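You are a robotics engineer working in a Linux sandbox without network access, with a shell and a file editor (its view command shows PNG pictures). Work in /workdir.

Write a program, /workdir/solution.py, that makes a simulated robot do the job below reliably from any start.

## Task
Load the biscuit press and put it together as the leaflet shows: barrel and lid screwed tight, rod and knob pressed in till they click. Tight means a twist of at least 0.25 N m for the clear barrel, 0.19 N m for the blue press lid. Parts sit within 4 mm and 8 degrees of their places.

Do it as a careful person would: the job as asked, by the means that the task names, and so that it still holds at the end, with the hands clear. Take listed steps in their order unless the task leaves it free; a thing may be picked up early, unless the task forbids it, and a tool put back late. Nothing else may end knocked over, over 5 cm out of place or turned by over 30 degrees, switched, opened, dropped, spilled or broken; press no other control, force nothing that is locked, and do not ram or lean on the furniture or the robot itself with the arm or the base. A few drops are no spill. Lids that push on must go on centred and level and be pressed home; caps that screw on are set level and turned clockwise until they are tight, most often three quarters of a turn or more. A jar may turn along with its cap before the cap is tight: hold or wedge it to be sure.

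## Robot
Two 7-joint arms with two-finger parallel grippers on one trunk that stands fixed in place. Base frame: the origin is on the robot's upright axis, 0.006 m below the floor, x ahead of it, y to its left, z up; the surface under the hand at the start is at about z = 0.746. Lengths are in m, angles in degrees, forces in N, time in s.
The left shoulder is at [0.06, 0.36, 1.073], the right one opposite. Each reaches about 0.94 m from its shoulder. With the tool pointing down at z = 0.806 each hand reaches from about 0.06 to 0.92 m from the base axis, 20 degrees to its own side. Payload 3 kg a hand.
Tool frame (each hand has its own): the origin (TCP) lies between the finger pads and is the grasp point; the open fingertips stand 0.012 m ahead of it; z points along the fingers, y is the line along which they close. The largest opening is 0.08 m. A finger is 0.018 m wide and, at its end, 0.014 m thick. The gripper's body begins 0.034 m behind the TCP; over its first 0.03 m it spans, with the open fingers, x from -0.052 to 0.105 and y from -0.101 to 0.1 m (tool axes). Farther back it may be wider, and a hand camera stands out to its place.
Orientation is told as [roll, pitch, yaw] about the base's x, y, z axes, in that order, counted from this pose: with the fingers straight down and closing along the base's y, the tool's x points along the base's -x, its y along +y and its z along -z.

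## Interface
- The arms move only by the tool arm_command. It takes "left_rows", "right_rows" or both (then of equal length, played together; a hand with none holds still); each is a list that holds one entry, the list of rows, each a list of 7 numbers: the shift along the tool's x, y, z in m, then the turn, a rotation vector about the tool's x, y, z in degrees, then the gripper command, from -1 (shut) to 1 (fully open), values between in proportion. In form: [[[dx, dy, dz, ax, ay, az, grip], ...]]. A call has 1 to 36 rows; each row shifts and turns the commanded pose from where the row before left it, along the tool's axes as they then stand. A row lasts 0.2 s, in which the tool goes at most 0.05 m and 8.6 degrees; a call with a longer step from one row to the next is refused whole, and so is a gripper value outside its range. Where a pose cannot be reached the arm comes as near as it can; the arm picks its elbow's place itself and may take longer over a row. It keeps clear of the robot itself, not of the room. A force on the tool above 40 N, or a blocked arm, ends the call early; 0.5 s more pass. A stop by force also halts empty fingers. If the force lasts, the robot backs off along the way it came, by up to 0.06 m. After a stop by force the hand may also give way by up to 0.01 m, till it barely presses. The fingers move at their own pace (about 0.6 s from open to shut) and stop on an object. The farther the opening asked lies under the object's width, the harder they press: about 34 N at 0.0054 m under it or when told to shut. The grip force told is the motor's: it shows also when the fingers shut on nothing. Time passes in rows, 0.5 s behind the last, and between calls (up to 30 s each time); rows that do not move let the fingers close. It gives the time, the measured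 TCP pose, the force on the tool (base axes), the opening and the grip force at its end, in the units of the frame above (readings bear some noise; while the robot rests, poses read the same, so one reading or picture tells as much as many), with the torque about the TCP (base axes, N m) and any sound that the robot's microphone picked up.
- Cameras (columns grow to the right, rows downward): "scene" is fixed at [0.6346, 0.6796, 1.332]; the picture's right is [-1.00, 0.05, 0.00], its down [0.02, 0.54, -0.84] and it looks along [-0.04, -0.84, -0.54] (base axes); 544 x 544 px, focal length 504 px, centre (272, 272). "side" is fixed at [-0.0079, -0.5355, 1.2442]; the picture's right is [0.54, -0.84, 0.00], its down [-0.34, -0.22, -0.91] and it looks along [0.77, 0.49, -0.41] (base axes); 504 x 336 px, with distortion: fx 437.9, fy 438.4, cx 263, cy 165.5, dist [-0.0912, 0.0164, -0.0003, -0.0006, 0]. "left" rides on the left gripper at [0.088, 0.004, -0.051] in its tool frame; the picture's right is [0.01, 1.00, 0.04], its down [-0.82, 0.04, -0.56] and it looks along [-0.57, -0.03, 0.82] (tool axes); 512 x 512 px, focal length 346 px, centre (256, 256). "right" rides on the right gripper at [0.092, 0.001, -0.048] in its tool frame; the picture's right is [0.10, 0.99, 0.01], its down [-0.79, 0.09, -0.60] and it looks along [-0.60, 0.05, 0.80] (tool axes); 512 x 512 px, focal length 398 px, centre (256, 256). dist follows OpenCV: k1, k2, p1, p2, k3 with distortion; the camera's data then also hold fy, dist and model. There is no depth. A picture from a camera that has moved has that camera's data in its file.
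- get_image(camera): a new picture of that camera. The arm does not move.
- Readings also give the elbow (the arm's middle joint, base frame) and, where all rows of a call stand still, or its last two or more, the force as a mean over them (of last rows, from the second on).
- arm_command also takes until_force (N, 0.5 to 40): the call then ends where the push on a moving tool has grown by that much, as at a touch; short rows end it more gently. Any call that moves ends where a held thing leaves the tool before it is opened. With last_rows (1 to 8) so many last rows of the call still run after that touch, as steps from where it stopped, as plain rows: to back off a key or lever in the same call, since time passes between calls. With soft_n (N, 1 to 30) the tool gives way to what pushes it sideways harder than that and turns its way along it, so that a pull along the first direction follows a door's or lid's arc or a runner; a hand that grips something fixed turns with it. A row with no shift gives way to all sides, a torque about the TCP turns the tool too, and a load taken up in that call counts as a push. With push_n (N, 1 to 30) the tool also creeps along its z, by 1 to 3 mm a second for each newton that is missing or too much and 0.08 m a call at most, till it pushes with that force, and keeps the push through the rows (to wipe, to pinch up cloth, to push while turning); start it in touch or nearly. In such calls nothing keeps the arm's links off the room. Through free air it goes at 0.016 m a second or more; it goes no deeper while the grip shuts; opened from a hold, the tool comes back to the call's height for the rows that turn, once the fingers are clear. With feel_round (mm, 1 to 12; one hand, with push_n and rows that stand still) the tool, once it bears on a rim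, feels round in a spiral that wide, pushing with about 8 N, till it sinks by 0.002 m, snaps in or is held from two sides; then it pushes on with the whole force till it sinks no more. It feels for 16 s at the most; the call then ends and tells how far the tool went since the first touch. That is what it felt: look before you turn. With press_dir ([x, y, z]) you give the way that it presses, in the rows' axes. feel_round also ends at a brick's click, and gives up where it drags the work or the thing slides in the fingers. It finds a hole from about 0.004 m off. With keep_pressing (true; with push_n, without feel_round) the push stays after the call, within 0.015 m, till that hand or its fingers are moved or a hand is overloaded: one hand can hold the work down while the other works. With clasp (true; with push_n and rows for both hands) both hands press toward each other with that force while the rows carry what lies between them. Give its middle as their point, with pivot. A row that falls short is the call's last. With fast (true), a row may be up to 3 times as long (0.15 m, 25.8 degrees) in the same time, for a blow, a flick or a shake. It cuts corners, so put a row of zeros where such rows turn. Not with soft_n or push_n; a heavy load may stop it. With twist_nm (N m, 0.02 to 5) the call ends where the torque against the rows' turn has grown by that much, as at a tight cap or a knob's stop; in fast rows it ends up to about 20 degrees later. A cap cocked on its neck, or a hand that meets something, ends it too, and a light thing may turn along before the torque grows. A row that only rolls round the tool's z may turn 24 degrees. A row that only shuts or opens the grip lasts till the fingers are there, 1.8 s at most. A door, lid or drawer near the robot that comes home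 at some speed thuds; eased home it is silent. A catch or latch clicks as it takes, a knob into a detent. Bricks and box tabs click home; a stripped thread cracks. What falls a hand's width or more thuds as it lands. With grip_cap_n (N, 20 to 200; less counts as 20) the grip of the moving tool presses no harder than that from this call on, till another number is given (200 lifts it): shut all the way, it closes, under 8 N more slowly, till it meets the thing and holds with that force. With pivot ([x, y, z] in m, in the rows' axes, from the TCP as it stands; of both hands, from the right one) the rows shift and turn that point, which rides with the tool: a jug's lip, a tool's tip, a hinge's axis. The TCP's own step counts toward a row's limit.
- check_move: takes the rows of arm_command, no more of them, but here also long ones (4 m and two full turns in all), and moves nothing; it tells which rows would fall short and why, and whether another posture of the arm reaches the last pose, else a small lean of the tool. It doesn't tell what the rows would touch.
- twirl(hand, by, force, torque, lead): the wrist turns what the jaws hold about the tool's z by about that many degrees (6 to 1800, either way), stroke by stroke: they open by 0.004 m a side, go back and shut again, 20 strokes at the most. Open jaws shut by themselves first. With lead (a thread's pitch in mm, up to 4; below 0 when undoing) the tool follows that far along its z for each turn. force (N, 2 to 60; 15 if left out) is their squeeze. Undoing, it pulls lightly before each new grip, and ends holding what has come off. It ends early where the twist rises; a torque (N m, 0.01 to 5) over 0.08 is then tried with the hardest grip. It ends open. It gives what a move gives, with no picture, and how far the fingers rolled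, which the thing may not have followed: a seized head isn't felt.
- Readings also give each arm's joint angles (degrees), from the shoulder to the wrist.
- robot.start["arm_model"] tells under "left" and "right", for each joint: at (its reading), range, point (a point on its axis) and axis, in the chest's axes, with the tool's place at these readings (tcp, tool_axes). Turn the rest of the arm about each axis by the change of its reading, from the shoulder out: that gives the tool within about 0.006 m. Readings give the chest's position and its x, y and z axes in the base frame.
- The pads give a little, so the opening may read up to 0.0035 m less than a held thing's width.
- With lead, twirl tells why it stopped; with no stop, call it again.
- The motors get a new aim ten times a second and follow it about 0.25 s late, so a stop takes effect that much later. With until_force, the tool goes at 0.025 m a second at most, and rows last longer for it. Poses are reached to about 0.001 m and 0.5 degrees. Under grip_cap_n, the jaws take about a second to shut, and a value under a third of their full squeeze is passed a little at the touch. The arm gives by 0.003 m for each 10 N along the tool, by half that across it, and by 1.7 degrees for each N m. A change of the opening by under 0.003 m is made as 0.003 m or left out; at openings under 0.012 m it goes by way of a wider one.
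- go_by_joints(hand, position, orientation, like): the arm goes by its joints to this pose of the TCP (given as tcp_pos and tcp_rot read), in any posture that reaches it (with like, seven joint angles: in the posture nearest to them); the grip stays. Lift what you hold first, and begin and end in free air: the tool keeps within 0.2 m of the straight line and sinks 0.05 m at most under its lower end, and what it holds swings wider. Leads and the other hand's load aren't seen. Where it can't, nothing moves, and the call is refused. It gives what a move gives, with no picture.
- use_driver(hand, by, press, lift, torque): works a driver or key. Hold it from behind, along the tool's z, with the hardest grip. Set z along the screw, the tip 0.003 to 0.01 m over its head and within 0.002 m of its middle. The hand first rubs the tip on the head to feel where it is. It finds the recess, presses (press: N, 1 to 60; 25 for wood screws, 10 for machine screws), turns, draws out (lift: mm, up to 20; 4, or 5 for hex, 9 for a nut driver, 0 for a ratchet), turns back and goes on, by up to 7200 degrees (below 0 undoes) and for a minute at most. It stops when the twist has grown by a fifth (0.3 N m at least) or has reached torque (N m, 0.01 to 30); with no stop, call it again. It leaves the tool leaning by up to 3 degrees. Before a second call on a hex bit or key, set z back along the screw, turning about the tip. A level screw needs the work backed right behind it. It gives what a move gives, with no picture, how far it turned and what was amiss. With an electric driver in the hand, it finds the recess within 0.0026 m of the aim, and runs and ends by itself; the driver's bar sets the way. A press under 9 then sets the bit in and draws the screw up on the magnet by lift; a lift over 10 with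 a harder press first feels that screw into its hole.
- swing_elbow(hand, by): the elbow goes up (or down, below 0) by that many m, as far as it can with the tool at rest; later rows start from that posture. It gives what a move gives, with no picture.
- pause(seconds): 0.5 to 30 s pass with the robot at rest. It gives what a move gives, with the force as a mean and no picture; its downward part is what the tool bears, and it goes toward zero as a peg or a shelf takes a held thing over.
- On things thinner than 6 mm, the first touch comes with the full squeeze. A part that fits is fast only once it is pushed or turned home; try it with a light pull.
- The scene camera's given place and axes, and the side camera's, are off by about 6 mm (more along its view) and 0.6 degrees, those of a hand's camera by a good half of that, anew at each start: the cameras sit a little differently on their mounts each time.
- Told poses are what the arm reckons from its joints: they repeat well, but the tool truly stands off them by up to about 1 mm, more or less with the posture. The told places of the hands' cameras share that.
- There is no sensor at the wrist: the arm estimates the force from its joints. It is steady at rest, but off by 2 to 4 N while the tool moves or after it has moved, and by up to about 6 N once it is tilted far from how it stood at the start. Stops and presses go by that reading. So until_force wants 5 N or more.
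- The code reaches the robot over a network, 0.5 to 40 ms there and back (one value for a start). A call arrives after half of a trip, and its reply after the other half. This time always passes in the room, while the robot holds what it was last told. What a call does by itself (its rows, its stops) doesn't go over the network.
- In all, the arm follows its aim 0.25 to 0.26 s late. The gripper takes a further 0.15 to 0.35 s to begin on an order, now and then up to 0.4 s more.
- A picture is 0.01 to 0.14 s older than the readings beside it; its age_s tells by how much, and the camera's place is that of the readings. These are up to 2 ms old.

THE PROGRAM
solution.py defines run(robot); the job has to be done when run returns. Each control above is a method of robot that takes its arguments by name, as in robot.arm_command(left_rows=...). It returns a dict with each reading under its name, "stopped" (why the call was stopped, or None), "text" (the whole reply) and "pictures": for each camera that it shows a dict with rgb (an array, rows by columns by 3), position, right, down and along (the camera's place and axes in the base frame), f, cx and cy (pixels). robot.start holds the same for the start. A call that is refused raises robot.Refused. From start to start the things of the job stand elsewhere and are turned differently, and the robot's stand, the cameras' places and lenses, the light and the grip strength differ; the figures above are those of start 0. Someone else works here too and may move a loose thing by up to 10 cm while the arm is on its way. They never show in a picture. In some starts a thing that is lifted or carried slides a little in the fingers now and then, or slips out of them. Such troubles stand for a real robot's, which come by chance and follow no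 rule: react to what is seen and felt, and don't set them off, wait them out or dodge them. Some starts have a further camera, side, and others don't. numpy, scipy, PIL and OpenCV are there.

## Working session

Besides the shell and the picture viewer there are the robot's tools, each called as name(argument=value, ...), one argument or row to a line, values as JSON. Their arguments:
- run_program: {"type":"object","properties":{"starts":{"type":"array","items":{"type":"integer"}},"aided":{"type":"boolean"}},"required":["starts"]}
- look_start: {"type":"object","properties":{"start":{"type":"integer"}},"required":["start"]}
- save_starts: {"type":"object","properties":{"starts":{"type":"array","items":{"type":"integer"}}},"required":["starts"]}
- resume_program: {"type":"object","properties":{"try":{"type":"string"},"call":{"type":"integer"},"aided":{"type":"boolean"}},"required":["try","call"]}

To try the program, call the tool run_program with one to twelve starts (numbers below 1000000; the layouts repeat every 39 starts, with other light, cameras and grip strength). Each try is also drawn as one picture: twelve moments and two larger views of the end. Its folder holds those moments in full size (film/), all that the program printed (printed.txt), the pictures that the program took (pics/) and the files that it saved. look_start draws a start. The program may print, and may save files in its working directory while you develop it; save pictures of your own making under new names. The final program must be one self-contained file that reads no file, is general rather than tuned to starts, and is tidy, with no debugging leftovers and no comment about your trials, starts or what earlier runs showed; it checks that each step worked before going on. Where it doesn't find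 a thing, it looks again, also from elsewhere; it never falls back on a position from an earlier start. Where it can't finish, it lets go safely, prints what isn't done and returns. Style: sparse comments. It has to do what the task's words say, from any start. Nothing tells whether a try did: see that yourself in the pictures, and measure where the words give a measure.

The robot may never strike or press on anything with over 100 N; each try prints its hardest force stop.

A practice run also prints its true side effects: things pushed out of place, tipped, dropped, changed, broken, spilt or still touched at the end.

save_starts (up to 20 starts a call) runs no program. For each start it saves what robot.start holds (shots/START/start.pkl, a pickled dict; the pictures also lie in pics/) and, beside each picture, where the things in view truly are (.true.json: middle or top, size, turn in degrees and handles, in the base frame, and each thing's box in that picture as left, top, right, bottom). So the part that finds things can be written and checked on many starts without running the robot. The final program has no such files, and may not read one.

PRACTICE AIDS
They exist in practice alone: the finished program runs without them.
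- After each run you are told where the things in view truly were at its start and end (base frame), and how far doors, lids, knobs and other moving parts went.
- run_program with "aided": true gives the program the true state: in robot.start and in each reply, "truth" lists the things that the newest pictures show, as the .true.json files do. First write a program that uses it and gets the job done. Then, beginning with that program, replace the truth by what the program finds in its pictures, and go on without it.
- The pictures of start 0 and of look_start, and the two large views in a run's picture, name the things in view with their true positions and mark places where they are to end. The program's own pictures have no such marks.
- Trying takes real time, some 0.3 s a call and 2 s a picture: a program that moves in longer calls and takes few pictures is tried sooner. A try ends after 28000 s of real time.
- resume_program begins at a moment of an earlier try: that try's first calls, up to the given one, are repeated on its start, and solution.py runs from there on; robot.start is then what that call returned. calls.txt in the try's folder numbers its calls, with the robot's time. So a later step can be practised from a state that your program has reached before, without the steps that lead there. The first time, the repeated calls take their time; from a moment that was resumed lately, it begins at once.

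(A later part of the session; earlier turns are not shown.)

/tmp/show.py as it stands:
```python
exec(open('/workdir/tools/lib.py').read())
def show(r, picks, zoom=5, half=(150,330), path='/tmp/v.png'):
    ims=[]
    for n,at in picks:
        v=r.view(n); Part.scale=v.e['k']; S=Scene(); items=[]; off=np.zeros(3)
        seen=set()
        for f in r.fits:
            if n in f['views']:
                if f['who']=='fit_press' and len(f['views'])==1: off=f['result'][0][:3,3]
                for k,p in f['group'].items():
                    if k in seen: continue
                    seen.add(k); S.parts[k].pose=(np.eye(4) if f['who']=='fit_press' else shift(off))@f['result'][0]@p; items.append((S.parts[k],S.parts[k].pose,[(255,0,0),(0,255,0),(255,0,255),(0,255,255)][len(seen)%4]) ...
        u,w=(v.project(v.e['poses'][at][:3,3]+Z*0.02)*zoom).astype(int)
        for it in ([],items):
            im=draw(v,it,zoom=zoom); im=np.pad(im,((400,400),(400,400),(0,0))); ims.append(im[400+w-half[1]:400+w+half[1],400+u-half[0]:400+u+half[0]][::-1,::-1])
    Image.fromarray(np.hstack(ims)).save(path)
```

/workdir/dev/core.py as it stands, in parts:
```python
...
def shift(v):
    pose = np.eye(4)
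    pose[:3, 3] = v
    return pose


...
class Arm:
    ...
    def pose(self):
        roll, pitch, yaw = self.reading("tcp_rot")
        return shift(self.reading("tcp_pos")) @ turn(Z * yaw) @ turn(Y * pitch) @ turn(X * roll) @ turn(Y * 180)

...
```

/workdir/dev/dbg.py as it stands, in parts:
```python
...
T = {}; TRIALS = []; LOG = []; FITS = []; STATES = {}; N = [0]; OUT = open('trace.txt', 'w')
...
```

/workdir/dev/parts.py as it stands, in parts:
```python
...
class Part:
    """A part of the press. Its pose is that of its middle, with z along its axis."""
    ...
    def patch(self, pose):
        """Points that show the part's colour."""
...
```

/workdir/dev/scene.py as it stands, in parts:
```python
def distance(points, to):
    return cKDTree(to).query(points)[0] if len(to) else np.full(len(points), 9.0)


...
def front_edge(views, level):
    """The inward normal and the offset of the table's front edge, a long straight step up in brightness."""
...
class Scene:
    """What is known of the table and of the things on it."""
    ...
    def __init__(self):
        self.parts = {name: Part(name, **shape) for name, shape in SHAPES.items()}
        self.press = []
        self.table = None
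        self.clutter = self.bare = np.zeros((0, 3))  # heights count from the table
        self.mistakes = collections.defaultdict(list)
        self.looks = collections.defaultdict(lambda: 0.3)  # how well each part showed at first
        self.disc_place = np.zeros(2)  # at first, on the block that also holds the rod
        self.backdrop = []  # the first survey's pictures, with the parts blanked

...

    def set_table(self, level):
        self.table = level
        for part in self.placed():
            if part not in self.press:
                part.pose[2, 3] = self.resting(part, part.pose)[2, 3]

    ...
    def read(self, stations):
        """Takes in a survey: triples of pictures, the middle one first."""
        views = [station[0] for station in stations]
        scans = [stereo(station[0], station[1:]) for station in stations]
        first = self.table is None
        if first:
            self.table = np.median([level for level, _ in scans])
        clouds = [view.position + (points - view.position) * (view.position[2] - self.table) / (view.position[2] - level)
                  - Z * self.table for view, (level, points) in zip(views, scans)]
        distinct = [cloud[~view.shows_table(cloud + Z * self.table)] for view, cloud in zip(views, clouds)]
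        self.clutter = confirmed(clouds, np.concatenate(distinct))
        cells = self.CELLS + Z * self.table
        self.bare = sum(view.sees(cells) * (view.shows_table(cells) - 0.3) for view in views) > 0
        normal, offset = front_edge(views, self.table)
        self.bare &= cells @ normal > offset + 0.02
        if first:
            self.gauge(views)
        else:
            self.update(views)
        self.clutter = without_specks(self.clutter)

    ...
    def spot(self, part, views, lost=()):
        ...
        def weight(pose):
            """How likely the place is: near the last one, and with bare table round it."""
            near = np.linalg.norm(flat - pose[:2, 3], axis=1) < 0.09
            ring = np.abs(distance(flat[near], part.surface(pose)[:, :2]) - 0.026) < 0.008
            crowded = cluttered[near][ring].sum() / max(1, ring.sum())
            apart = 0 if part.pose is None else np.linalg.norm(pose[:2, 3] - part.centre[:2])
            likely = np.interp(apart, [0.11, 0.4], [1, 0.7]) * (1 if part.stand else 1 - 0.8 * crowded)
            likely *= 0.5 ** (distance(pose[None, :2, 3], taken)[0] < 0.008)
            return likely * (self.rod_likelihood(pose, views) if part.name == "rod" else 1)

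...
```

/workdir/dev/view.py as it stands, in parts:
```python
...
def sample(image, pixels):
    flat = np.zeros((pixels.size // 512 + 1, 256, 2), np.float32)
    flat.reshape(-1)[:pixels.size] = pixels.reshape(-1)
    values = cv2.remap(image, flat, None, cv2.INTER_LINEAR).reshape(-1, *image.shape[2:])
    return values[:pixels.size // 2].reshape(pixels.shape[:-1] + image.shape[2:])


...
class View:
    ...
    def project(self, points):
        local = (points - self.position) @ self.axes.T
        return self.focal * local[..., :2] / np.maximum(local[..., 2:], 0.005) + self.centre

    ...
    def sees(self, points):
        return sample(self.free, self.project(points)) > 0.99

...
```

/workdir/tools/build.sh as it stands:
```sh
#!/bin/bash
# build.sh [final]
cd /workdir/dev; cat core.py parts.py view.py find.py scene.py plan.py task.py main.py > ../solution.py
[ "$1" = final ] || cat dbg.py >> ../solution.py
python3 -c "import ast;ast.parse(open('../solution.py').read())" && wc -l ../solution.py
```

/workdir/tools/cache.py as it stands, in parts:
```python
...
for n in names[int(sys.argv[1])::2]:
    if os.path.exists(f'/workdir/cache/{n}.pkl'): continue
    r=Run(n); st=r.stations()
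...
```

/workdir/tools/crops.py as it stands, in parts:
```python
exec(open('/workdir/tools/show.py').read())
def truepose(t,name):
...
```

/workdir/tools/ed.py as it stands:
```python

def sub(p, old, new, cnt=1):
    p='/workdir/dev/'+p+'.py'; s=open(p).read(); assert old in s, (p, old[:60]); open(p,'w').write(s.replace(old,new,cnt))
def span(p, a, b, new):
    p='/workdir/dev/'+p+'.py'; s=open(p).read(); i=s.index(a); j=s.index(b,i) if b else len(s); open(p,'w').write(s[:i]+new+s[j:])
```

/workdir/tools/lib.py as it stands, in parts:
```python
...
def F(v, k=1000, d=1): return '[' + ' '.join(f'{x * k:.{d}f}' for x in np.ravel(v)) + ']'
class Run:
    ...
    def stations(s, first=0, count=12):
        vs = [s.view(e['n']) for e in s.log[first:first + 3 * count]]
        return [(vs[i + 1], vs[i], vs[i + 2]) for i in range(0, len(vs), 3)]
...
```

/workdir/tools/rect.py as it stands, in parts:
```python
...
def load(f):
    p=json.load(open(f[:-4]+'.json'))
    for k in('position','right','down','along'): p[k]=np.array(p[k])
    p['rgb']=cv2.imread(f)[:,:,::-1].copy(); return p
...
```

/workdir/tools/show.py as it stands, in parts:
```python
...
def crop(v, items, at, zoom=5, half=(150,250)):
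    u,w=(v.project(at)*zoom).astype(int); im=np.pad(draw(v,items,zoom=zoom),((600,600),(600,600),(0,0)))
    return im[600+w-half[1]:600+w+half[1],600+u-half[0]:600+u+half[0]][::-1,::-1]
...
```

```bash
cd /workdir && cat tools/show.py tools/lib.py | head -90; cat tools/short.sh tools/ov.sh; cat dev/dbg.py
```

```text
exec(open('/workdir/tools/lib.py').read())
def side(r, f):
    """views of fit f, displaced as in the run"""
    vs=[]
    for n in f['views']:
        v=r.view(n); Part.scale=v.e['k']
        for g in r.fits:
            if g['who']=='fit_press' and g['views']==[n] and g['freedom'][0]==0: v.displace(-g['result'][0][:3,3])
        vs.append(v)
    return vs
def crop(v, items, at, zoom=5, half=(150,250)):
    u,w=(v.project(at)*zoom).astype(int); im=np.pad(draw(v,items,zoom=zoom),((600,600),(600,600),(0,0)))
    return im[600+w-half[1]:600+w+half[1],600+u-half[0]:600+u+half[0]][::-1,::-1]
def P(name,pose=None):
    p=Part(name,**SHAPES[name]); p.pose=pose; return p
cv2.setNumThreads(1)
NOM=dict(foot=(58,25),dough=(39,80),handle=(84,16),barrel=(48,100),rod=(12,92),lid=(58,26),piston=(40.5,28))
def truek(r):
    T=r.log[-1]['T']; a=np.array([[T[n]['size'][0],T[n]['size'][2]] for n in NOM if n in T]).ravel(); b=np.ravel([NOM[n] for n in NOM if n in T]); return 1000*a@b/(b@b)
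class Fake:
    def __init__(s,start): s.start=start
def job_at(r,call):
    L=pickle.load(open(r.dir+'/log.pkl','rb')); st=L[2][call]; job=Job(Fake(L[3])); job.rig.reply=st['reply']
    S = job.scene; Part.scale, S.table, S.clutter, S.bare = st['k'], st['table'], st['clutter'], st['bare']; S.press[:] = [S.parts[n] for n in st['press']]
    for n, (pose, stand) in st['parts'].items(): S.parts[n].pose, S.parts[n].stand = pose, stand
    for a, d in zip(job.arms, st['arms']): a.__dict__.update(d); a.load = {S.parts[n]: g for n, g in d['load'].items()}
    return job
import os; os.environ['OMP_NUM_THREADS']='1'
import pickle, json, glob, sys, time
from PIL import Image
for _m in 'core parts view find scene plan task main'.split():
    exec(compile(open(f'/workdir/dev/{_m}.py').read(), f'/workdir/dev/{_m}.py', 'exec'))
np.set_printoptions(precision=4, suppress=True, linewidth=160)
def F(v, k=1000, d=1): return '[' + ' '.join(f'{x * k:.{d}f}' for x in np.ravel(v)) + ']'
class Run:
    def __init__(s, name):
        s.dir = glob.glob(f'/workdir/runs/{name}')[0]
        s.log, s.fits = pickle.load(open(s.dir + '/log.pkl', 'rb'))[:2]
        files = [f for f in sorted(glob.glob(s.dir + '/pics/*.png'), key=lambda f: int(os.path.basename(f).split('_')[0])) if not os.path.basename(f).startswith('000')]
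        s.byn = {e['n']: e for e in s.log}
        files = [f for f in files if 'scene' not in f]
        for e, f in zip(s.log, files if s.log[0]['n'] < 10 else files[len(files) - len(s.log):]): e['file'] = f
        s.errors = {}
    def view(s, n, error=None):
        e = s.byn[n]
        if os.path.exists(f'{s.dir}/more/{n}.png'): e['file'] = f'{s.dir}/more/{n}.png'
        if 'cam' in e: m, f, c = e['cam']; p = dict(position=m[:3, 3], right=m[:3, 0], down=m[:3, 1], along=m[:3, 2], f=f, cx=c[0] + .5, cy=c[1] + .5)
        else: p = json.load(open(e['file'][:-4] + '.json'))
        p['rgb'] = np.array(Image.open(e['file']).convert('RGB'))
        if error is None: error = s.errors.setdefault((e['side'], e['error'].tobytes()), e['error'].copy())
        v = View(p, e['tool'], e['width'], error); v.n = n; v.side = e['side']; v.e = e
        if 'other' in e and not e['load']:
            for low, high in finger_boxes(e['other'][1]):
                box = apply(e['other'][0], corners(low - 0.001, high + 0.001))
                if ((box - v.position) @ v.axes[2]).min() > 0.02: v.blank(box)
        return v
    def stations(s, first=0, count=12):
        vs = [s.view(e['n']) for e in s.log[first:first + 3 * count]]
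        return [(vs[i + 1], vs[i], vs[i + 2]) for i in range(0, len(vs), 3)]
def draw(view, items, cover=(), zoom=2):
    im = cv2.resize(view.image.astype(np.uint8), None, fx=zoom, fy=zoom, interpolation=cv2.INTER_CUBIC)
    for part, pose, col in items:
        for u, v in view.project(edges(part, pose, view, 1.5, cover)[0]):
            if abs(u) < 2000 and abs(v) < 2000: cv2.circle(im, (int(round((u + .5) * zoom - .5)), int(round((v + .5) * zoom - .5))), 1 if zoom > 1 else 0, col, -1)
    return im
def cloudmap(scene, path, px=1000):
    im = np.full((int(1.0 * px), int(1.5 * px), 3), 255, np.uint8)
    def uv(p): return int((0.75 - p[1]) * px), int((1.15 - p[0]) * px)
    if len(scene.bare):
        for c in scene.CELLS[scene.bare]: cv2.circle(im, uv(c), 4, (235, 235, 220), -1)
    cl = scene.clutter[np.argsort(scene.clutter[:, 2])]
    cols = cv2.applyColorMap(np.uint8(np.clip(cl[:, 2] / 0.1, 0, 1) * 255)[:, None], cv2.COLORMAP_JET)[:, 0, ::-1]
    for p, c in zip(cl, cols): cv2.circle(im, uv(p), 2, tuple(map(int, c)), -1)
    for part in scene.placed():
        for p in part.surface(): cv2.circle(im, uv(p), 1, (0, 0, 0), -1)
        cv2.putText(im, part.name, uv(part.centre), 0, 0.45, (200, 0, 200), 1)
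    Image.fromarray(im).save(path)
#!/bin/bash
# short.sh RUN FROM TO: call, who, z, yaw, Fz, own Tz, other Tz, width, grip
sed -n "/$2/,/$3/{p;/$3/q}" /workdir/runs/$1/trace.txt | tr -d '[]' | awk '/^  \./{printf "%s %s%s z%s y%s F%s T%s,%s w%s:%d%s; ", $2,substr($3,index($3,"/")+1,2),$4,$9,$12,$16,$18,$19,$21,$22,(/!!/?"!":""); next}{print ""; print}' | cut -c1-${W:-2500}
#!/bin/bash
# ov.sh RUN [FROM [TO]]: overview of a trace
sed -n "/${2:-STEP}/,/${3:-^SEAT}/p" /workdir/runs/$1/trace.txt | grep -vE '^  \.|^   side|fit sight|fit fit_press|enters_hub|^ <|^ > (surv|pick)' | sed 's/\[[0-9, ]*\] moved/mv/; s/ rot 0.0//; s/ grow [-0-9.]*%//' | awk '/fit refined/{h=$0; next} {if(h!="" && $1!="SIGHT") print h; h=""; print}' | cut -c1-${W:-160}


import pickle, traceback, time, os, json
T = {}; TRIALS = []; LOG = []; FITS = []; STATES = {}; N = [0]; OUT = open('trace.txt', 'w')
def say(*a): print(*a, file=OUT, flush=True)
def _f(v, k=1000, d=1): return '[' + ' '.join(f'{x * k:.{d}f}' for x in np.ravel(v)) + ']'
class Spy:
    def __init__(s, robot):
        s.r = robot; s.start = s.take(robot.start); s.Refused = robot.Refused; s.resumed = s.start.get('t', 9) > 1
        if s.resumed: s.start = pickle.load(open('/workdir/runs/%s/log.pkl' % open('/workdir/resume.txt').read().split()[0], 'rb'))[3]
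    def take(s, r):
        for t in r.get('truth', []):
            n = t['name'].split()[-1] if t['name'] != 'chilled dough log' else 'dough'; t['call'] = N[0]; T[n] = t
        return r
    def get_image(s, **a): N[0] += 1; return s.take(s.r.get_image(**a))
    def go_by_joints(s, **a): N[0] += 1; say('  . go_by_joints', a); return s.take(s.r.go_by_joints(**a))
    def arm_command(s, **a):
        N[0] += 1; l = s.take(s.r.arm_command(**a)); h = 'left' if 'left_rows' in a else 'right'; o = 'right' if h == 'left' else 'left'
        ex = {k[:40]: str(v)[:(30 if 'changed by as much' in str(v) else 75 if k == 'stopped' else 160)] for k, v in l.items() if not k.startswith(('stops so far', 'stopped in', 'left_', 'right_', 'chest', 'truth', 'pictures', 'text', 'left joints', 'right joints', 'arm_model')) and k != 't' and v is not None}
        who = [f.name for f in traceback.extract_stack() if f.name not in ('play', 'follow', 'move', 'command', 'arm_command', 'w', '<lambda>', '__enter__', '__exit__')][-2:]
        if who[-1] == 'view': return l
        say('  .', N[0], '/'.join(who), h[0], len(a[h + '_rows'][0]), round(l['t']), _f(l[h + '_tcp_pos']), _f(l[h + '_tcp_rot'], 1, 0), 'F', _f(l[h + '_force'], 1, 0), 'Tz', l[h + '_torque'][2], l[o + '_torque'][2], 'w %.1f' % (1e3 * l[h + '_gripper_width']), l[h + '_finger_force'], ('!! %s' % ex) if ex else '', _f(l[h + '_joint angles'], 1, 0) if 'reach,' in str(ex) else '')
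        return l
_view = Arm.view
def view(a):
    v = _view(a); v.n = N[0]; v.side = a.side
    if len(LOG) > 160: os.makedirs('more', exist_ok=True); cv2.imwrite(f'more/{N[0]}.png', v.image[..., ::-1].astype(np.uint8))
    LOG.append(dict(n=N[0], cam=(v.told.copy(), v.focal, v.centre), side=a.side, other=(a.other.pose, a.other.width), tool=v.tool, width=v.width, error=a.mount_error.copy(), k=Part.scale, table=JOB.scene.table, load={p.name: g for p, g in a.load.items()},
                    poses={p.name: p.pose.copy() for p in JOB.scene.placed()}, press=[p.name for p in JOB.press], T={n: t for n, t in T.items() if n in SHAPES}))
    return v
Arm.view = view
_fit = fit
def fit(group, views, freedom, *a, **k):
    r = _fit(group, views, freedom, *a, **k); who = [f.name for f in traceback.extract_stack() if f.name[0] != '<'][-2]; p = group[-1]; c = (r.motion @ p.pose)[:3, 3]; A = k.get('axes', np.eye(3))
    if not views or who in ('spot', 'sharpen'): return r
    FITS.append(dict(who=who, group={q.name: q.pose.copy() for q in group}, views=[v.n for v in views], freedom=freedom, cover={q.name: q.pose.copy() for q in k.get('cover', ())}, result=tuple(r)))
    t = T.get(p.name)
    if who == 'fit_press' and len(views) == 1 and 'axes' in k: say('   side', views[0].n, _f((c - p.centre) @ A), '%.2f' % r.score); return r
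    say('  fit', who, p.name, [v.n for v in views][-3:], 'moved', _f((c - p.centre) @ A), 'rot %.1f' % sum(between(np.eye(4), r.motion)[1] @ A), ('err %s%s tilt %s' % (_f((c - t['centre']) @ A), '' if t['call'] >= views[0].n else '(old)', t.get('tilt'))) if t else '', 'grow %.1f%%' % (100 * r.growth) if r.growth else '', *(['mount', _f(r.mount[:3]), _f(r.mount[3:], 1, 2)] if who == 'calibrate' else []), 'score %.2f %.2f' % (r.score, r.worst))
    return r
def snapshot(name):
    S = JOB.scene
    STATES[N[0]] = dict(name=name, k=Part.scale, table=S.table, clutter=S.clutter, bare=S.bare, press=[p.name for p in S.press], clicks=JOB.rig.clicks,
        rev=S.parts['barrel'].reversible, parts={n: (None if p.pose is None else p.pose.copy(), p.stand) for n, p in S.parts.items()}, reply={k: v for k, v in JOB.rig.reply.items() if k not in ('pictures', 'truth')},
        arms=[dict(aim=a.aim.copy(), opening=a.opening, mount_error=a.mount_error.copy(), mount_slack=a.mount_slack, eye=a.eye, pitch=a.pitch, load={p.name: g for p, g in a.load.items()}) for a in JOB.arms])
def restore(job, st):
    S = job.scene; Part.scale, S.table, S.clutter, S.bare = st['k'], st['table'], st['clutter'], st['bare']; S.press[:] = [S.parts[n] for n in st['press']]
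    for n, (pose, stand) in st['parts'].items(): S.parts[n].pose, S.parts[n].stand = pose, stand
    S.parts['barrel'].reversible = st.get('rev', True)
    for a, d in zip(job.arms, st['arms']): a.__dict__.update(d); a.load = {S.parts[n]: g for n, g in d['load'].items()}
def wrap(cls, name):
    f = getattr(cls, name)
    def w(s, *a, **k):
        say(' >', name, N[0], *[getattr(x, 'name', None) or getattr(x, 'side', None) or (x if isinstance(x, str) else '') for x in a])
        try: return f(s, *a, **k)
        except Trouble as e: say(' <', name, N[0], 'TROUBLE', e); raise
    setattr(cls, name, w)
for _n in 'survey pick set_down screw try_lid sink click tighten_lid tighten_barrel'.split(): wrap(Job, _n)
_spot = Scene.spot
def spot(s, part, views, lost=()):
    r = _spot(s, part, views, lost); t = T.get(part.name); f = sorted(s.found, key=lambda x: -x[0]); b = f[0]
    rival = next((x[0] for x in f if x[2] is not None and np.linalg.norm(x[2][:3, 3] - b[2][:3, 3]) > 0.03), 0) if b[2] is not None else 0
    say('   spot', part.name, r and _f(part.centre, d=0), r and 'z%.1f' % part.pose[2, 2], part.stand, 'score %.2f rival %.2f' % (b[0], rival), *(['err', _f(part.centre - t['centre'], d=0) if r else t['centre'], 'tilt', t.get('tilt')] if t else []))
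    return r
Scene.spot = spot
_update = Scene.update
def update(s, views):
    say('   presence', *['%s %.2f' % (p.name, s.presence(p, p.pose, views)) + ('/%.0f' % (1e3 * np.linalg.norm(p.centre - T[p.name]['centre'])) if p.name in T else '') for p in s.placed() if p not in s.press[1:]])
    _update(s, views)
    if s.press and 'foot' in T: say('   press err', _f(s.press[0].centre - T['foot']['centre']), 'score %.2f' % agreement([(p, p.pose) for p in s.press if p.name in ('foot', 'lid')], views, np.zeros((1, 3)))[0])
Scene.update = update
_sight = Job.sight
def sight(s, arm, mate, views):
    (p, g), = arm.load.items(); _sight(s, arm, mate, views); h = arm.load[p]; A = turn(Z * (heading(arm.pose[:3, 1]) - 90))[:3, :3]
    d = between(np.eye(4), h @ np.linalg.inv(g))[1]; msg = ['  SIGHT', p.name, 'shift', _f(((arm.pose @ h)[:3, 3] - (arm.pose @ g)[:3, 3]) @ A), 'turn', _f(d, 1, 1)]
    if p.name in T and mate.name in T and min(T[p.name]['call'], T[mate.name]['call']) >= views[0].n:
        true = np.array(T[p.name]['centre']) - T[mate.name]['centre']
        msg += ['relerr', _f(((arm.pose @ h)[:3, 3] - mate.centre - true) @ A), 'blind', _f(((arm.pose @ g)[:3, 3] - mate.centre - true) @ A), 'tilt', T[p.name].get('tilt')]
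    say(*msg)
Job.sight = sight
_init = Job.__init__; _steps = Job.steps
def init(s, r):
    global JOB; JOB = s; _init(s, r)
def steps(s):
    def one(name, step):
        def w():
            snapshot(name); say('STEP', N[0], name)
            try: step()
            except Exception as e:
                snapshot(name); say('FAILED', N[0], name, repr(e)[:200], [f.name for f in traceback.extract_tb(e.__traceback__) if f.name not in ('w', '<lambda>', '__enter__')]); raise
        return name, w
    out = [one(*x) for x in _steps(s)]
    if s.rig.robot.resumed:
        d, n = open('/workdir/resume.txt').read().split()[:2]; N[0] = int(n); st = pickle.load(open(f'/workdir/runs/{d}/log.pkl', 'rb'))[2][N[0]]; restore(s, st); s.rig.reply = st['reply']
        out = out[[x[0] for x in out].index(st['name']):]
        if 'only' in open('/workdir/resume.txt').read(): out = out[:int(open('/workdir/resume.txt').read().split('only')[1].split()[0])]
        if 'recover' in open('/workdir/resume.txt').read(): s.free_hands(); s.survey()
    return out
Job.__init__ = init; Job.steps = steps
_run = run
def run(robot):
    try:
        _run(Spy(robot))
        if T: JOB.rig.robot.get_image(camera='scene')
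    except Exception: say('CRASH', traceback.format_exc()); print('CRASH')
    say('END t %.0f k %.4f table %.4f cpu %.0f' % (JOB.rig.reply['t'], Part.scale, JOB.scene.table or 0, time.process_time()))
    if 'foot' in T: say('SEAT', *[f"{n} {_f(np.array(T[n]['centre']) - [*T['foot']['centre'][:2], JOB.seat(p)], d=0)}{T[n].get('tilt') or ''}" for n, p in JOB.parts.items() if n in T and p in JOB.press])
    pickle.dump((LOG, FITS, STATES, {k: v for k, v in JOB.rig.robot.start.items() if k != 'truth'}), open('log.pkl', 'wb'))
```

```bash
cd /workdir && cat dev/view.py | sed -n 1,100p; cat > /tmp/h.py <<'EOF'
exec(open('/workdir/tools/show.py').read())
ims=[]
_spot=Scene.spot
class Done(Exception): pass
def spot(s,part,views,lost=()):
    ok=_spot(s,part,views,lost)
    if part.name=='handle':
        c=np.array(T['handle']['centre']); f=sorted([x for x in s.found if x[2] is not None],key=lambda x:-x[0]); sel=[]
        for x in f:
            if all(np.linalg.norm(x[2][:3,3]-y[2][:3,3])>0.05 for y in sel): sel.append(x)
        row=[]
        for x in sel[:4]:
            vs=sorted([v for v in views if v.sees(x[2][:3,3])],key=lambda v:np.linalg.norm(v.position-x[2][:3,3]))
            br=[sample(v.hues,v.project(part.patch(x[2])))[:,2].mean() for v in vs]
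            side=np.concatenate([part.patch(x[2]@shift(Y*d)) for d in (-0.022,0.022)]); side[:,2]=s.table
            bs=[np.median(sample(v.hues,v.project(side))[:,2]) for v in vs]
            print(n,'%.2f'%x[0],F(x[2][:3,3]-c,d=0),F(br,1,2),F(bs,1,2))
            row.append(crop(vs[0],[(part,x[2],(255,0,0))],x[2][:3,3],zoom=2,half=(110,110)))
        ims.append(np.hstack(row)); raise Done
    return ok
Scene.spot=spot
for n in sys.argv[2:]:
    r=Run(n); scans=iter(pickle.load(open(f'/workdir/cache/{n}.pkl','rb'))); stereo=lambda *a: next(scans); Part.scale=1.0; T=r.log[35]['T']
    S=Scene()
    try: S.read(r.stations())
    except Done: pass
Image.fromarray(np.vstack(ims)).save(sys.argv[1])
EOF
(python -W ignore /tmp/h.py /tmp/m1.png 031_start124 044_start138 > /tmp/a.txt & python -W ignore /tmp/h.py /tmp/m2.png 047_start154 046_start151 >/tmp/b.txt; wait); cat /tmp/a.txt /tmp/b.txt; python -c "
from PIL import Image; import numpy as np
Image.fromarray(np.vstack([np.array(Image.open(f'/tmp/m{i}.png')) for i in (1,2)])).save('/tmp/m.png')"
```

```text
def corners(low, high):
    return np.stack(np.meshgrid(*np.transpose([low, high])), -1).reshape(-1, 3)


def finger_boxes(width):
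    """Opposite corners of the pads and of the fingers above them, in the tool frame."""
    boxes = np.array([[[-9, 0, -5], [9, 14, 12]], [[-10.5, 2, -34], [10.5, 25, -5]]]) / 1000 + Y * width / 2
    return np.sort(np.concatenate([boxes, boxes * [1, -1, 1]]), axis=1)


def sample(image, pixels):
    flat = np.zeros((pixels.size // 512 + 1, 256, 2), np.float32)
    flat.reshape(-1)[:pixels.size] = pixels.reshape(-1)
    values = cv2.remap(image, flat, None, cv2.INTER_LINEAR).reshape(-1, *image.shape[2:])
    return values[:pixels.size // 2].reshape(pixels.shape[:-1] + image.shape[2:])


def vertex(before, at, after):
    """Where between three samples their parabola is lowest."""
    return np.clip((before - after) / (2 * (before + after - 2 * at) + 1e-6), -0.5, 0.5)


class View:
    """One picture of a hand camera. The error of its mount (shift and turn, tool axes) is shared with its other pictures."""

    def __init__(self, picture, tool, width, error):
        self.tool, self.width, self.error = tool, width, error
        self.told = shift(picture["position"])
        self.told[:3, :3] = np.transpose([picture["right"], picture["down"], picture["along"]])
        self.focal, self.centre = picture["f"], np.array([picture["cx"], picture["cy"]]) - 0.5
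        self.image = np.asarray(picture["rgb"], np.float32)
        self.mount(error)
        self.free = np.zeros(self.image.shape[:2], np.float32)
        self.free[3:-3, 3:-3] = 1
        for low, high in finger_boxes(width):
            self.blank(apply(tool, corners(low - 0.003, high + 0.003)))

    def mount(self, error):
        self.position = self.told[:3, 3] + self.tool[:3, :3] @ error[:3]
        self.axes = (turn(self.tool[:3, :3] @ error[3:]) @ self.told)[:3, :3].T

    def displace(self, vector):
        self.told = shift(vector) @ self.told
        self.mount(self.error)

    def project(self, points):
        local = (points - self.position) @ self.axes.T
        return self.focal * local[..., :2] / np.maximum(local[..., 2:], 0.005) + self.centre

    def rays(self, pixels):
        return (pixels - self.centre) / self.focal @ self.axes[:2] + self.axes[2]

    def normals(self, points, tangents):
        along = unit(self.project(points + tangents * 1e-4) - self.project(points))
        return along[:, ::-1] * [1, -1]

    def blank(self, points):
        cv2.fillConvexPoly(self.free, cv2.convexHull(self.project(points).astype(np.int32)), 0)

    def sees(self, points):
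        return sample(self.free, self.project(points)) > 0.99

    def hues(self):
        smooth = cv2.GaussianBlur(self.image, (0, 0), 1) + 8
        light = smooth.mean(2)
        return np.log(np.dstack([smooth[..., 0] / smooth[..., 1], smooth[..., 2] / smooth[..., 1], light / np.median(light[::4, ::4])]))

    def likeness(self, colour, pixels):
        low, high = np.transpose(colour).astype(np.float32)
        hues = sample(self.hues, pixels)
        from_above = self.axes[2, 2] < -0.55  # the sides of things lie in shade
        beyond = np.maximum(low - hues, hues - high).clip(0) @ np.float32([12, 8, 3 * from_above])
        return (1 - beyond).clip(0)

    def glints(self):
        """How much brighter than its surroundings the brightest spot near each pixel is."""
        blue = np.log(self.image[..., 2] + 8)
        return cv2.dilate(cv2.GaussianBlur(blue, (0, 0), 1.5) - cv2.GaussianBlur(blue, (0, 0), 7), np.ones((9, 9)))

    def shows_table(self, points):
        """Which of the points fall on pixels of the table's colour."""
        middle = square(20, 0.0075) * [1, 3, 1] + [0.6, 0, TABLE]
        middle = middle[self.sees(middle)]
        if not len(middle):
            return np.zeros(len(points), bool)
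        table = np.median(sample(self.hues, self.project(middle)), 0)
        return (np.abs(sample(self.hues, self.project(points)) - table) < [0.08, 0.1, 0.6]).all(1)

    def grain(self):
        """The doubled angle of the edges' normals, as vectors whose length saturates with contrast."""
        smooth = cv2.GaussianBlur(np.sqrt(self.image + 8), (0, 0), 1)
        du, dv = cv2.Sobel(smooth, -1, 1, 0, scale=1 / 8), cv2.Sobel(smooth, -1, 0, 1, scale=1 / 8)
        uu, vv, uv = (cv2.GaussianBlur(product.mean(2), (0, 0), 0.8) for product in (du * du, dv * dv, du * dv))
        return np.dstack([uu - vv, 2 * uv]) / (uu + vv + 0.1 ** 2)[..., None]


def stereo(view, others):
031_start124 0.41 [-0 -1 0] [-0.56 -0.64 -0.06 -0.42 -0.50 -0.56] [-0.17 -0.37 0.07 -0.09 -0.21 -0.43]
031_start124 0.37 [-265 394 0] [-0.13 -0.92] [0.20 -0.20]
031_start124 0.33 [-248 487 0] [-0.44 -0.40] [-0.14 -0.03]
031_start124 0.30 [-285 297 0] [-0.44 -0.69 -0.41] [0.01 -0.34 -0.10]
044_start138 0.44 [-0 3 -3] [-0.61 -0.92] [-0.03 -0.36]
044_start138 0.32 [460 -367 -3] [0.02 -0.15] [-0.13 -0.33]
044_start138 0.31 [-190 366 -3] [-0.55 -1.01] [-0.21 -0.50]
044_start138 0.30 [-205 303 -3] [-1.20 -0.85] [-0.32 -0.52]
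047_start154 0.50 [-2 4 1] [-0.80 -1.09 -0.98 -1.06 -0.62 -0.59] [-0.05 -0.32 -0.22 -0.30 0.05 -0.08]
047_start154 0.33 [-486 186 1] [-1.40 -0.93] [-0.45 -0.48]
047_start154 0.31 [-442 386 1] [-0.78 -0.60] [-0.24 -0.16]
047_start154 0.30 [-369 706 1] [-0.73 -0.87] [-0.01 -0.26]
046_start151 0.56 [-1 7 -1] [-0.88 -1.54 -1.24 -1.24] [-0.07 -0.94 -0.27 -0.39]
046_start151 0.36 [-569 720 -1] [-0.82 -0.62] [-0.60 -0.06]
046_start151 0.35 [-574 840 -1] [-0.34 -0.50] [0.03 0.00]
046_start151 0.35 [-564 622 -1] [-0.31 -1.03] [0.06 -0.47]
```

View /tmp/m.png

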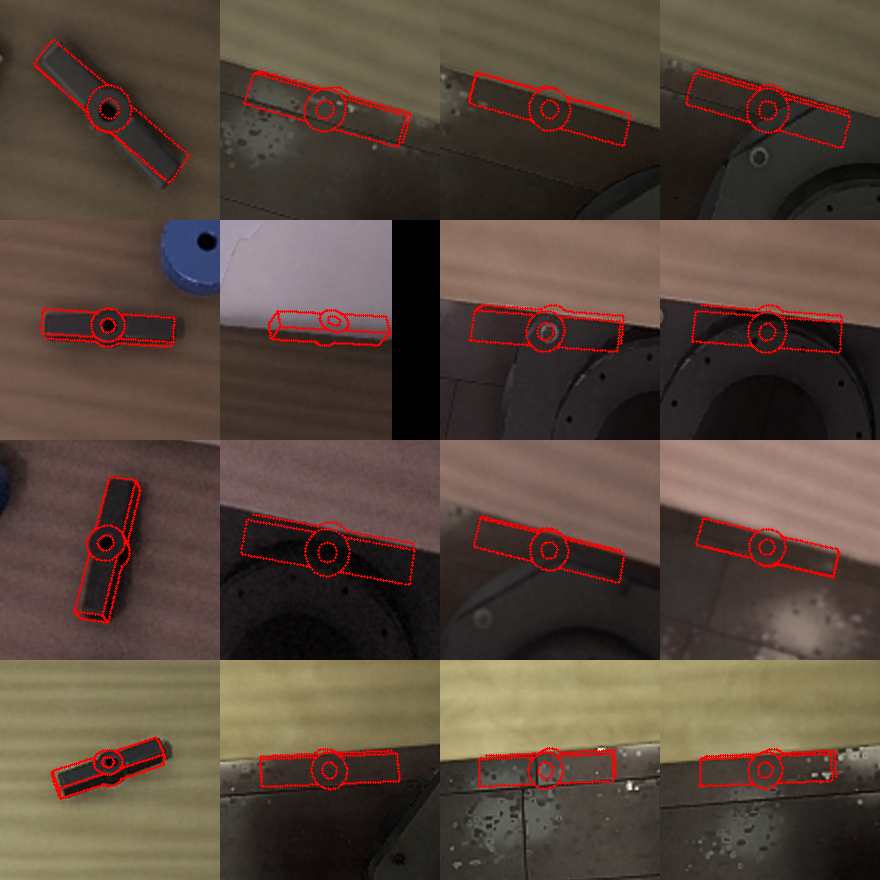

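```bash
cd /workdir && cat > /tmp/e.py <<'EOF'
exec(open('/workdir/tools/ed.py').read())
sub('scene','''        normal, offset = front_edge(views, self.table)
        self.bare &= cells @ normal > offset + 0.02
''','''        self.edge = front_edge(views, self.table)
        self.bare &= self.inset(cells) > 0.02
''')
sub('scene','''        self.table = None
''','''        self.table = None
        self.edge = X, 0
''')
sub('scene','''    def set_table(self, level):''','''    def inset(self, points):
        """How far the points lie behind the table's front edge."""
        return points @ self.edge[0] - self.edge[1]

    def set_table(self, level):''')
sub('scene','''            likely *= 0.5 ** (distance(pose[None, :2, 3], taken)[0] < 0.008)
''','''            likely *= 0.5 ** (min(distance(pose[None, :2, 3], taken)[0], self.inset(pose[:3, 3])) < 0.008)
''')
EOF
python /tmp/e.py && tools/build.sh; (python -W ignore /tmp/h.py /tmp/m1.png 031_start124 044_start138 > /tmp/a.txt & python -W ignore /tmp/h.py /tmp/m2.png 047_start154 046_start151 >/tmp/b.txt; wait); cat /tmp/a.txt /tmp/b.txt | cut -c1-40; tools/ov.sh 047_start156 "STEP.*disc" "STEP.*barrel"; W=1500 tools/short.sh 047_start156 "> sink" "STEP.*barrel"
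```

```text
1909 ../solution.py
031_start124 0.41 [-0 -1 0] [-0.56 -0.64
031_start124 0.26 [397 -373 0] [-0.36 -0
031_start124 0.26 [357 -550 0] [-0.38] [
031_start124 0.25 [290 767 0] [-0.44 -0.
044_start138 0.44 [-0 3 -3] [-0.61 -0.92
044_start138 0.32 [460 -367 -3] [0.02 -0
044_start138 0.28 [515 866 -3] [-0.22 -0
044_start138 0.27 [510 798 -3] [0.04 -0.
047_start154 0.50 [-2 4 1] [-0.80 -1.09 
047_start154 0.25 [191 -426 1] [-0.48] [
047_start154 0.25 [214 -267 1] [-0.55 -0
047_start154 0.23 [204 -367 1] [-0.44] [
046_start151 0.56 [-1 7 -1] [-0.88 -1.54
046_start151 0.20 [-212 -298 -1] [-0.01]
046_start151 0.20 [41 180 -1] [-0.15 0.0
046_start151 0.20 [-69 -273 -1] [-0.25 -
STEP 169 lay in the star disc
  fit locate disc mv [-1.9 -1.0 0.2] err [-0.0 0.5 0.5] tilt 0 score 0.86 0.89
  fit refined disc mv [0.4 -0.2 -1.6] err [1.9 1.4 -7.2] tilt 30  score 0.54 0.49
STEP 197 screw in the barrel

 > sink 332 right  
333 trr z874.7 y75 F19 T0.07,-0.12 w49.2:33; 334 trr z874.8 y75 F1 T0.05,-0.1 w49.2:32!; 335 nur z874.9 y75 F8 T0.06,-0.11 w49.2:32; 336 nur z875.0 y75 F2 T0.02,-0.11 w49.2:32; 337 nur z879.3 y75 F0 T-0.1,-0.12 w49.2:33; 338 trr z878.1 y75 F0 T-0.08,-0.11 w49.2:33; 339 trr z874.8 y75 F2 T0.06,-0.11 w49.2:32!; 340 nur z874.7 y75 F9 T0.04,-0.11 w49.2:33; 341 nur z874.7 y75 F2 T0.05,-0.11 w49.2:32; 342 nur z879.4 y75 F0 T-0.09,-0.11 w49.2:33; 343 trr z878.3 y75 F-1 T0.03,-0.11 w49.2:33; 344 trr z874.7 y75 F1 T0.06,-0.08 w49.2:32!; 345 nur z874.5 y75 F9 T0.02,-0.08 w49.2:32; 346 nur z874.6 y75 F1 T0.03,-0.08 w49.2:33; 347 nur z879.5 y75 F-1 T-0.08,-0.07 w49.2:33; 348 trr z878.1 y75 F0 T-0.02,-0.1 w49.2:32; 349 trr z869.1 y75 F0 T0.01,-0.1 w49.2:33!; 350 nur z868.0 y75 F6 T0.05,-0.1 w49.2:33; 351 nur z868.6 y75 F0 T0.01,-0.11 w49.2:33; 352 nur z873.3 y75 F-0 T-0.14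,-0.12 w49.2:32; 353 trr z872.1 y75 F-0 T-0.08,-0.12 w49.2:32; 354 trr z867.8 y75 F-0 T0.02,-0.13 w49.2:33!; 355 nur z867.7 y75 F7 T0.04,-0.13 w49.2:33; 356 nur z867.7 y75 F-0 T0.03,-0.12 w49.2:33; 357 nur z872.5 y75 F-2 T-0.14,-0.13 w49.2:33; 358 trr z871.2 y75 F-2 T-0.02,-0.11 w49.2:32; 359 trr z867.9 y75 F1 T0.05,-0.11 w49.2:33!; 360 nur z867.7 y75 F8 T0.06,-0.11 w49.2:33; 361 nur z867.7 y75 F2 T0.06,-0.08 w49.2:33; 362 nur z873.0 y75 F-2 T-0.05,-0.07 w49.2:33; 363 trr z871.6 y75 F-2 T0.02,-0.07 w49.2:32; 364 trr z867.5 y75 F-0 T0.06,-0.04 w49.2:32!; 365 nur z867.3 y75 F7 T0.01,-0.03 w49.2:33; 366 nur z867.3 y75 F0 T0
   side 396 0.0 -4.5 2.7 0.49
397 trr z866.6 y75 F4 T-0.01,-0.18 w49.2:33; 398 trr z893.9 y75 F0 T-0.03,-0.19 w49.2:33; 399 trr z895.2 y75 F-0 T-0.02,-0.19 w49.2:32; 400 trl z862.6 y-145 F2 T-0.04,0.04 w79.7:0; 403 trl z863.0 y-108 F0 T-0.14,0.01 w79.7:0; 406 trl z862.0 y-70 F2 T-0.18,0.07 w79.7:0; 
  fit fit_press foot 402, 405, 408 moved -5.9 -3.9 0.0 rot 0.0 err 1.3 -0.3 0.8 tilt 0  score 0.62 0.60

   side 402 -0.0 -0.2 -0.4 0.63

   side 405 0.0 -0.6 0.2 0.63

   side 408 0.0 -0.3 -0.1 0.56
409 sqr z895.2 y75 F-0 T0.07,-0.18 w49.2:32; 410 sqr z895.1 y75 F-0 T0.08,-0.18 w49.2:33; 411 sqr z895.2 y75 F-0 T0.08,-0.18 w49.2:33; 
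  fit refined foot 402, 405, 408 moved 0.0 -0.0 -0.0 rot 0.0 err 1.3 -0.4 0.8 tilt 0  score 0.64 0.61

  fit sight barrel 402, 405, 408 moved 0.2 -0.2 -0.1 rot -0.0 err -0.4 -0.5 -2.2 tilt 0  score 0.54 0.56

  SIGHT barrel shift 0.2 -0.4 0.4 turn -0.0 0.0 -0.0 relerr 0.1 1.4 1.0 blind -0.2 1.8 0.6 tilt 0
414 trl z1087.1 y0 F1 T-0.06,0.09 w79.7:0; 415 trr z873.0 y75 F0 T0.11,-0.04 w49.2:32; 416 trr z872.8 y75 F11 T0.08,-0.04 w49.2:32; 
 > sink 416 right  
417 trr z872.8 y75 F16 T0.15,-0.07 w49.2:32; 418 trr z872.6 y75 F2 T0.09,-0.02 w49.2:33!; 419 nur z872.6 y75 F8 T0.09,-0.01 w49.2:33; 420 nur z872.6 y75 F0 T0.08,-0.01 w49.2:32; 421 nur z876.7 y75 F-2 T-0.06,-0.05 w49.2:32; 422 trr z875.5 y75 F-1 T0.05,-0.06 w49.2:33; 423 trr z873.0 y75 F1 T0.09,-0.05 w49.2:32!; 424 nur z872.7 y75 F7 T0.08,-0.06 w49.2:32; 425 nur z872.7 y75 F0 T0.08,-0.05 w49.2:32; 426 nur z877.5 y75 F-1 T0.03,-0.05 w49.2:32; 427 trr z876.3 y75 F-1 T0.06,-0.08 w49.2:32; 428 trr z872.7 y75 F-1 T0.14,-0.07 w49.2:32!; 429 nur z872.6 y75 F7 T0.12,-0.07 w49.2:32; 430 nur z872.6 y75 F-0 T0.06,-0.07 w49.2:32; 431 nur z877.9 y75 F-1 T0.05,-0.07 w49.2:32; 432 trr z876.0 y75 F-1 T0.17,-0.08 w49.2:33; 433 trr z872.9 y75 F0 T0.12,-0.06 w49.2:32!; 434 nur z872.8 y75 F8 T0.1,-0.06 w49.2:32; 435 nur z872.8 y75 F1 T0.11,-0.06 w49.2:32; 436 nur z877.7 y75 F-1 T0.0,-0.06 w49.2:33; 437 trr z876.3 y75 F-1 T0.03,-0.07 w49.2:33; 438 trr z872.9 y75 F-0 T0.17,-0.12 w49.2:32!; 439 nur z872.8 y75 F7 T0.15,-0.11 w49.2:33; 440 nur z872.8 y75 F-1 T0.14,-0.11 w49.2:33; 441 nur z877.6 y75 F1 T0.04,-0.12 w49.2:33; 442 trr z876.4 y75 F1 T0.14,-0.11 w49.2:32; 443 trr z872.0 y75 F-1 T0.12,-0.1 w49.2:32!; 444 nur z872.0 y75 F8 T0.16,-0.1 w49.2:33; 445 nur z871.9 y75 F-1 T0.14,-0.1 w49.2:32; 446 nur z876.7 y75 F-2 T0.05,-0.09 w49.2:32; 447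 trr z875.6 y75 F-0 T0.08,-0.09 w49.2:32; 448 trr z873.1 y75 F-1 T0.13,-0.09 w49.2:33!; 449 nur z873.0 y75 F7 T0.11,-0.09 w49.2:32; 450 nur z873.0 y75 F0 T0.09
   side 545 -0.0 1.1 -1.6 0.59
546 trr z872.8 y75 F2 T0.14,0.01 w49.2:32; 547 trr z893.1 y75 F-1 T-0.1,0.02 w49.2:32; 548 trr z895.5 y75 F-0 T-0.06,0.01 w49.2:33; 549 trl z862.0 y-145 F2 T0.13,0.04 w79.7:0; 552 trl z862.0 y-108 F2 T-0.09,-0.03 w79.7:0; 555 trl z862.6 y-70 F2 T-0.07,0.01 w79.7:0; 
  fit fit_press foot 551, 554, 557 moved 0.8 1.4 0.0 rot 0.0 err 0.1 0.0 0.8 tilt 0  score 0.65 0.60

   side 551 0.0 -0.1 -0.1 0.65

   side 554 -0.0 -0.1 0.5 0.64

   side 557 -0.0 0.2 0.0 0.53
558 sqr z895.1 y75 F-1 T0.05,-0.16 w49.2:32; 559 sqr z895.1 y75 F-1 T0.05,-0.16 w49.2:32; 560 sqr z895.1 y75 F-1 T0.05,-0.16 w49.2:32; 
  fit refined foot 551, 554, 557 moved -0.1 0.2 -0.8 rot 0.0 err -0.1 -0.3 0.7 tilt 0  score 0.65 0.60

  fit sight barrel 551, 554, 557 moved 0.6 -0.2 -0.1 rot 0.2 err 0.3 -0.8 -1.5 tilt 1  score 0.52 0.52

  SIGHT barrel shift -0.3 -0.1 0.4 turn -0.2 0.3 -0.0 relerr 0.3 -0.7 0.3 blind 0.6 -0.6 -0.1 tilt 1
563 trl z1086.9 y0 F1 T-0.25,0.12 w79.7:0; 564 trr z872.3 y75 F-1 T0.08,-0.18 w49.2:32; 565 trr z872.4 y75 F9 T0.13,-0.17 w49.2:32; 
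 > sink 565 right  
566 trr z872.1 y75 F12 T0.07,-0.18 w49.2:33; 567 trr z872.2 y75 F-1 T0.09,-0.19 w49.2:33!; 568 nur z872.1 y75 F6 T0.04,-0.18 w49.2:33; 569 nur z872.1 y75 F0 T0.0,-0.19 w49.2:32; 570 nur z876.8 y75 F-0 T-0.03,-0.19 w49.2:32; 571 trr z875.6 y75 F-1 T0.04,-0.19 w49.2:33; 572 trr z871.4 y75 F0 T0.1,-0.25 w49.2:33!; 573 nur z871.4 y75 F8 T0.1,-0.24 w49.2:33; 574 nur z871.4 y75 F0 T0.1,-0.24 w49.2:32; 575 nur z876.2 y75 F1 T-0.09,-0.25 w49.2:32; 576 trr z875.0 y75 F0 T-0.02,-0.23 w49.2:32; 577 trr z871.6 y75 F0 T0.0,-0.23 w49.2:33!; 578 nur z871.6 y75 F8 T0.0,-0.23 w49.2:32; 579 nur z871.6 y75 F0 T-0.01,-0.23 w49.2:33; 580 nur z876.4 y75 F-1 T-0.09,-0.23 w49.2:33; 581 trr z875.1 y75 F-1 T0.03,-0.24 w49.2:33; 582 trr z871.9 y75 F0 T0.13,-0.24 w49.2:33!; 583 nur z871.9 y75 F8 T0.12,-0.24 w49.2:33; 584 nur z871.9 y75 F0 T0.13,-0.24 w49.2:32; 585 nur z876.9 y75 F-2 T-0.07,-0.24 w49.2:32; 586 trr z875.1 y75 F-1 T0.06,-0.27 w49.2:32; 587 trr z872.1 y75 F1 T0.08,-0.27 w49.2:33!; 588 nur z872.1 y75 F8 T0.07,-0.27 w49.2:32; 589 nur z872.1 y75 F1 T0.06,-0.27 w49.2:33; 590 nur z876.7 y75 F-0 T-0.13,-0.27 w49.2:32; 591 trr z875.3 y75 F-0 T0.02,-0.26 w49.2:32; 592 trr z871.4 y75 F2 T0.05,-0.24 w49.2:32!; 593 nur z871.3 y75 F9 T0.04,-0.25 w49.2:32; 594 nur z871.3 y75 F2 T0.04,-0.24 w49.2:33; 595 nur z876.4 y75 F-0 T-0.11,-0.27 w49.2:32; 596 trr z874.7 y75 F0 T-0.05,-0.23 w49.2:32; 597 trr z871.9 y75 F0 T-0.06,-0.17 w49.2:32!; 598 nur z871.6 y75 F8 T-0.03,-0.17 w49.2:32; 599 nur z871.6 y75 F0 T-0
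   side 1039 -0.0 5.3 -4.6 0.52
1040 trr z866.2 y75 F2 T0.19,0.02 w49.2:32; 1041 trr z893.1 y75 F-0 T-0.03,0.04 w49.2:32; 
FAILED 1041 screw in the barrel Trouble('the barrel does not go in') 'fit_barrel', 'add', 'insert'
1042 sqr z893.1 y75 F-0 T-0.03,0.04 w49.2:32; 1043 sqr z893.1 y75 F-0 T-0.04,0.04 w49.2:32; 1044 sqr z893.1 y75 F-0 T-0.04,0.04 w49.2:32; 1045 trl z1084.0 y0 F1 T-0.16,-0.07 w79.7:0; 
 > set_down 1045 right
1046 trr z869.5 y74 F-2 T0.02,-0.11 w49.2:32; 1047 trr z839.9 y75 F-1 T0.05,-0.09 w49.2:33!; 1048 nur z839.9 y75 F8 T0.08,-0.09 w49.2:32; 1049 nur z839.9 y75 F-1 T0.04,-0.1 w49.2:33; 1050 jar z839.9 y75 F-1 T0.05,-0.1 w63.1:0; 1051 nur z879.5 y75 F-1 T-0.04,-0.05 w63.1:0; 1052 trr z1094.7 y-0 F-0 T-0.06,-0.15 w63.1:0; 
 > survey 1052
1053 trl z1143.4 y0 F-2 T-0.13,-0.06 w79.7:0; 1056 trl z1143.3 y-0 F-3 T-0.13,-0.04 w79.7:0; 1059 trl z1143.1 y-0 F-0 T-0.12,-0.03 w79.7:0; 1062 trl z1097.8 y-0 F2 T-0.13,-0.08 w79.7:0; 1065 trl z1096.7 y-0 F1 T-0.09,-0.12 w79.7:0; 1068 trl z1097.2 y0 F1 T0.02,-0.1 w79.7:0; 1071 trl z1096.8 y0 F-0 T-0.08,-0.03 w79.7:0; 1074 trl z1097.5 y-0 F2 T-0.11,0.05 w79.7:0; 1077 trl z1096.9 y0 F0 T-0.1,0.02 w79.7:0; 1080 trl z1144.3 y-0 F-1 T-0.14,0.1 w79.7:0; 1083 trl z1142.2 y0 F-2 T0.01,0.05 w79.7:0; 1086 trl z1143.1 y-0 F-2 T-0.02,-0.01 w79.7:0; 1089 trl z1086.7 y-0 F0 T-0.01,0.03 w79.7:0; 1092 trl z1086.6 y0 F3 T-0.04,-0.03 w79.7:0; 1095 trl z1086.3 y-0 F1 T-0.14,-0.02 w79.7:0; 1098 trl z1085.2 y0 F2 T-0.06,-0.01 w79.7:0; 1101 trl z1086.6 y0 F1 T-0.08,0.01 w79.7:0; 1104 trl z1086.1 y-0 F1 T-0.29,0.04 w79.7:0; 1107 trr z1155.6 y-0 F-0 T-0.07,-0.17 w79.9:0; 1110 trr z1156.1 y0 F1 T0.02,-0.18 w79.9:0; 1113 trr z1155.6 y0 F0 T-0.02,-0.24 w79.9:0; 1116 trr z1106.7 y0 F1 T-0.06,-0.23 w79.9:0; 1119 trr z1107.5 y0 F-1 T-0.07,-0.22 w79.9:0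; 1122 trr z1106.0 y-0 F1 T0.09,-0.17 w79.9:0; 1125 trr z1106.5 y-0 F-1 T-0.01,-0.28 w79.9:0; 1128 trr z1106.4 y0 F-0 T0.13,-0.18 w79.9:0; 1131 trr z1106.0 y0 F-0 T-0.01,-0.07 w79.9:0; 1134 trr z1156.2 y0 F0 T0.07,0.04 w79.9:0; 1137 trr z1155.8 y0 F1 T-0.01,-0.04 w79.9:0; 1140 trr z1155.1 y0 F-0 T0.09,-0.08 w79.9:0; 1143 trr z1094.1 y-0 F0 T0.03,-0.07 w79.9:0; 1146 trr z1093.5 y0 F0 T-0.01,-0.06 w79.9:0; 1149 trr z1093.0 y0 F-1 T0.08,-0.11 w79.9:0; 1152 tr
   presence foot 0.52/9 barrel 0.49/5 dough 0.76/1 piston 0.74/1 rod 0.35/1 lid 0.79/0 collar 0.69/4 handle 0.61/1 knob 0.70/1

   press err 2.9 -0.3 0.7 score 0.66

STEP 1160 screw in the barrel
```

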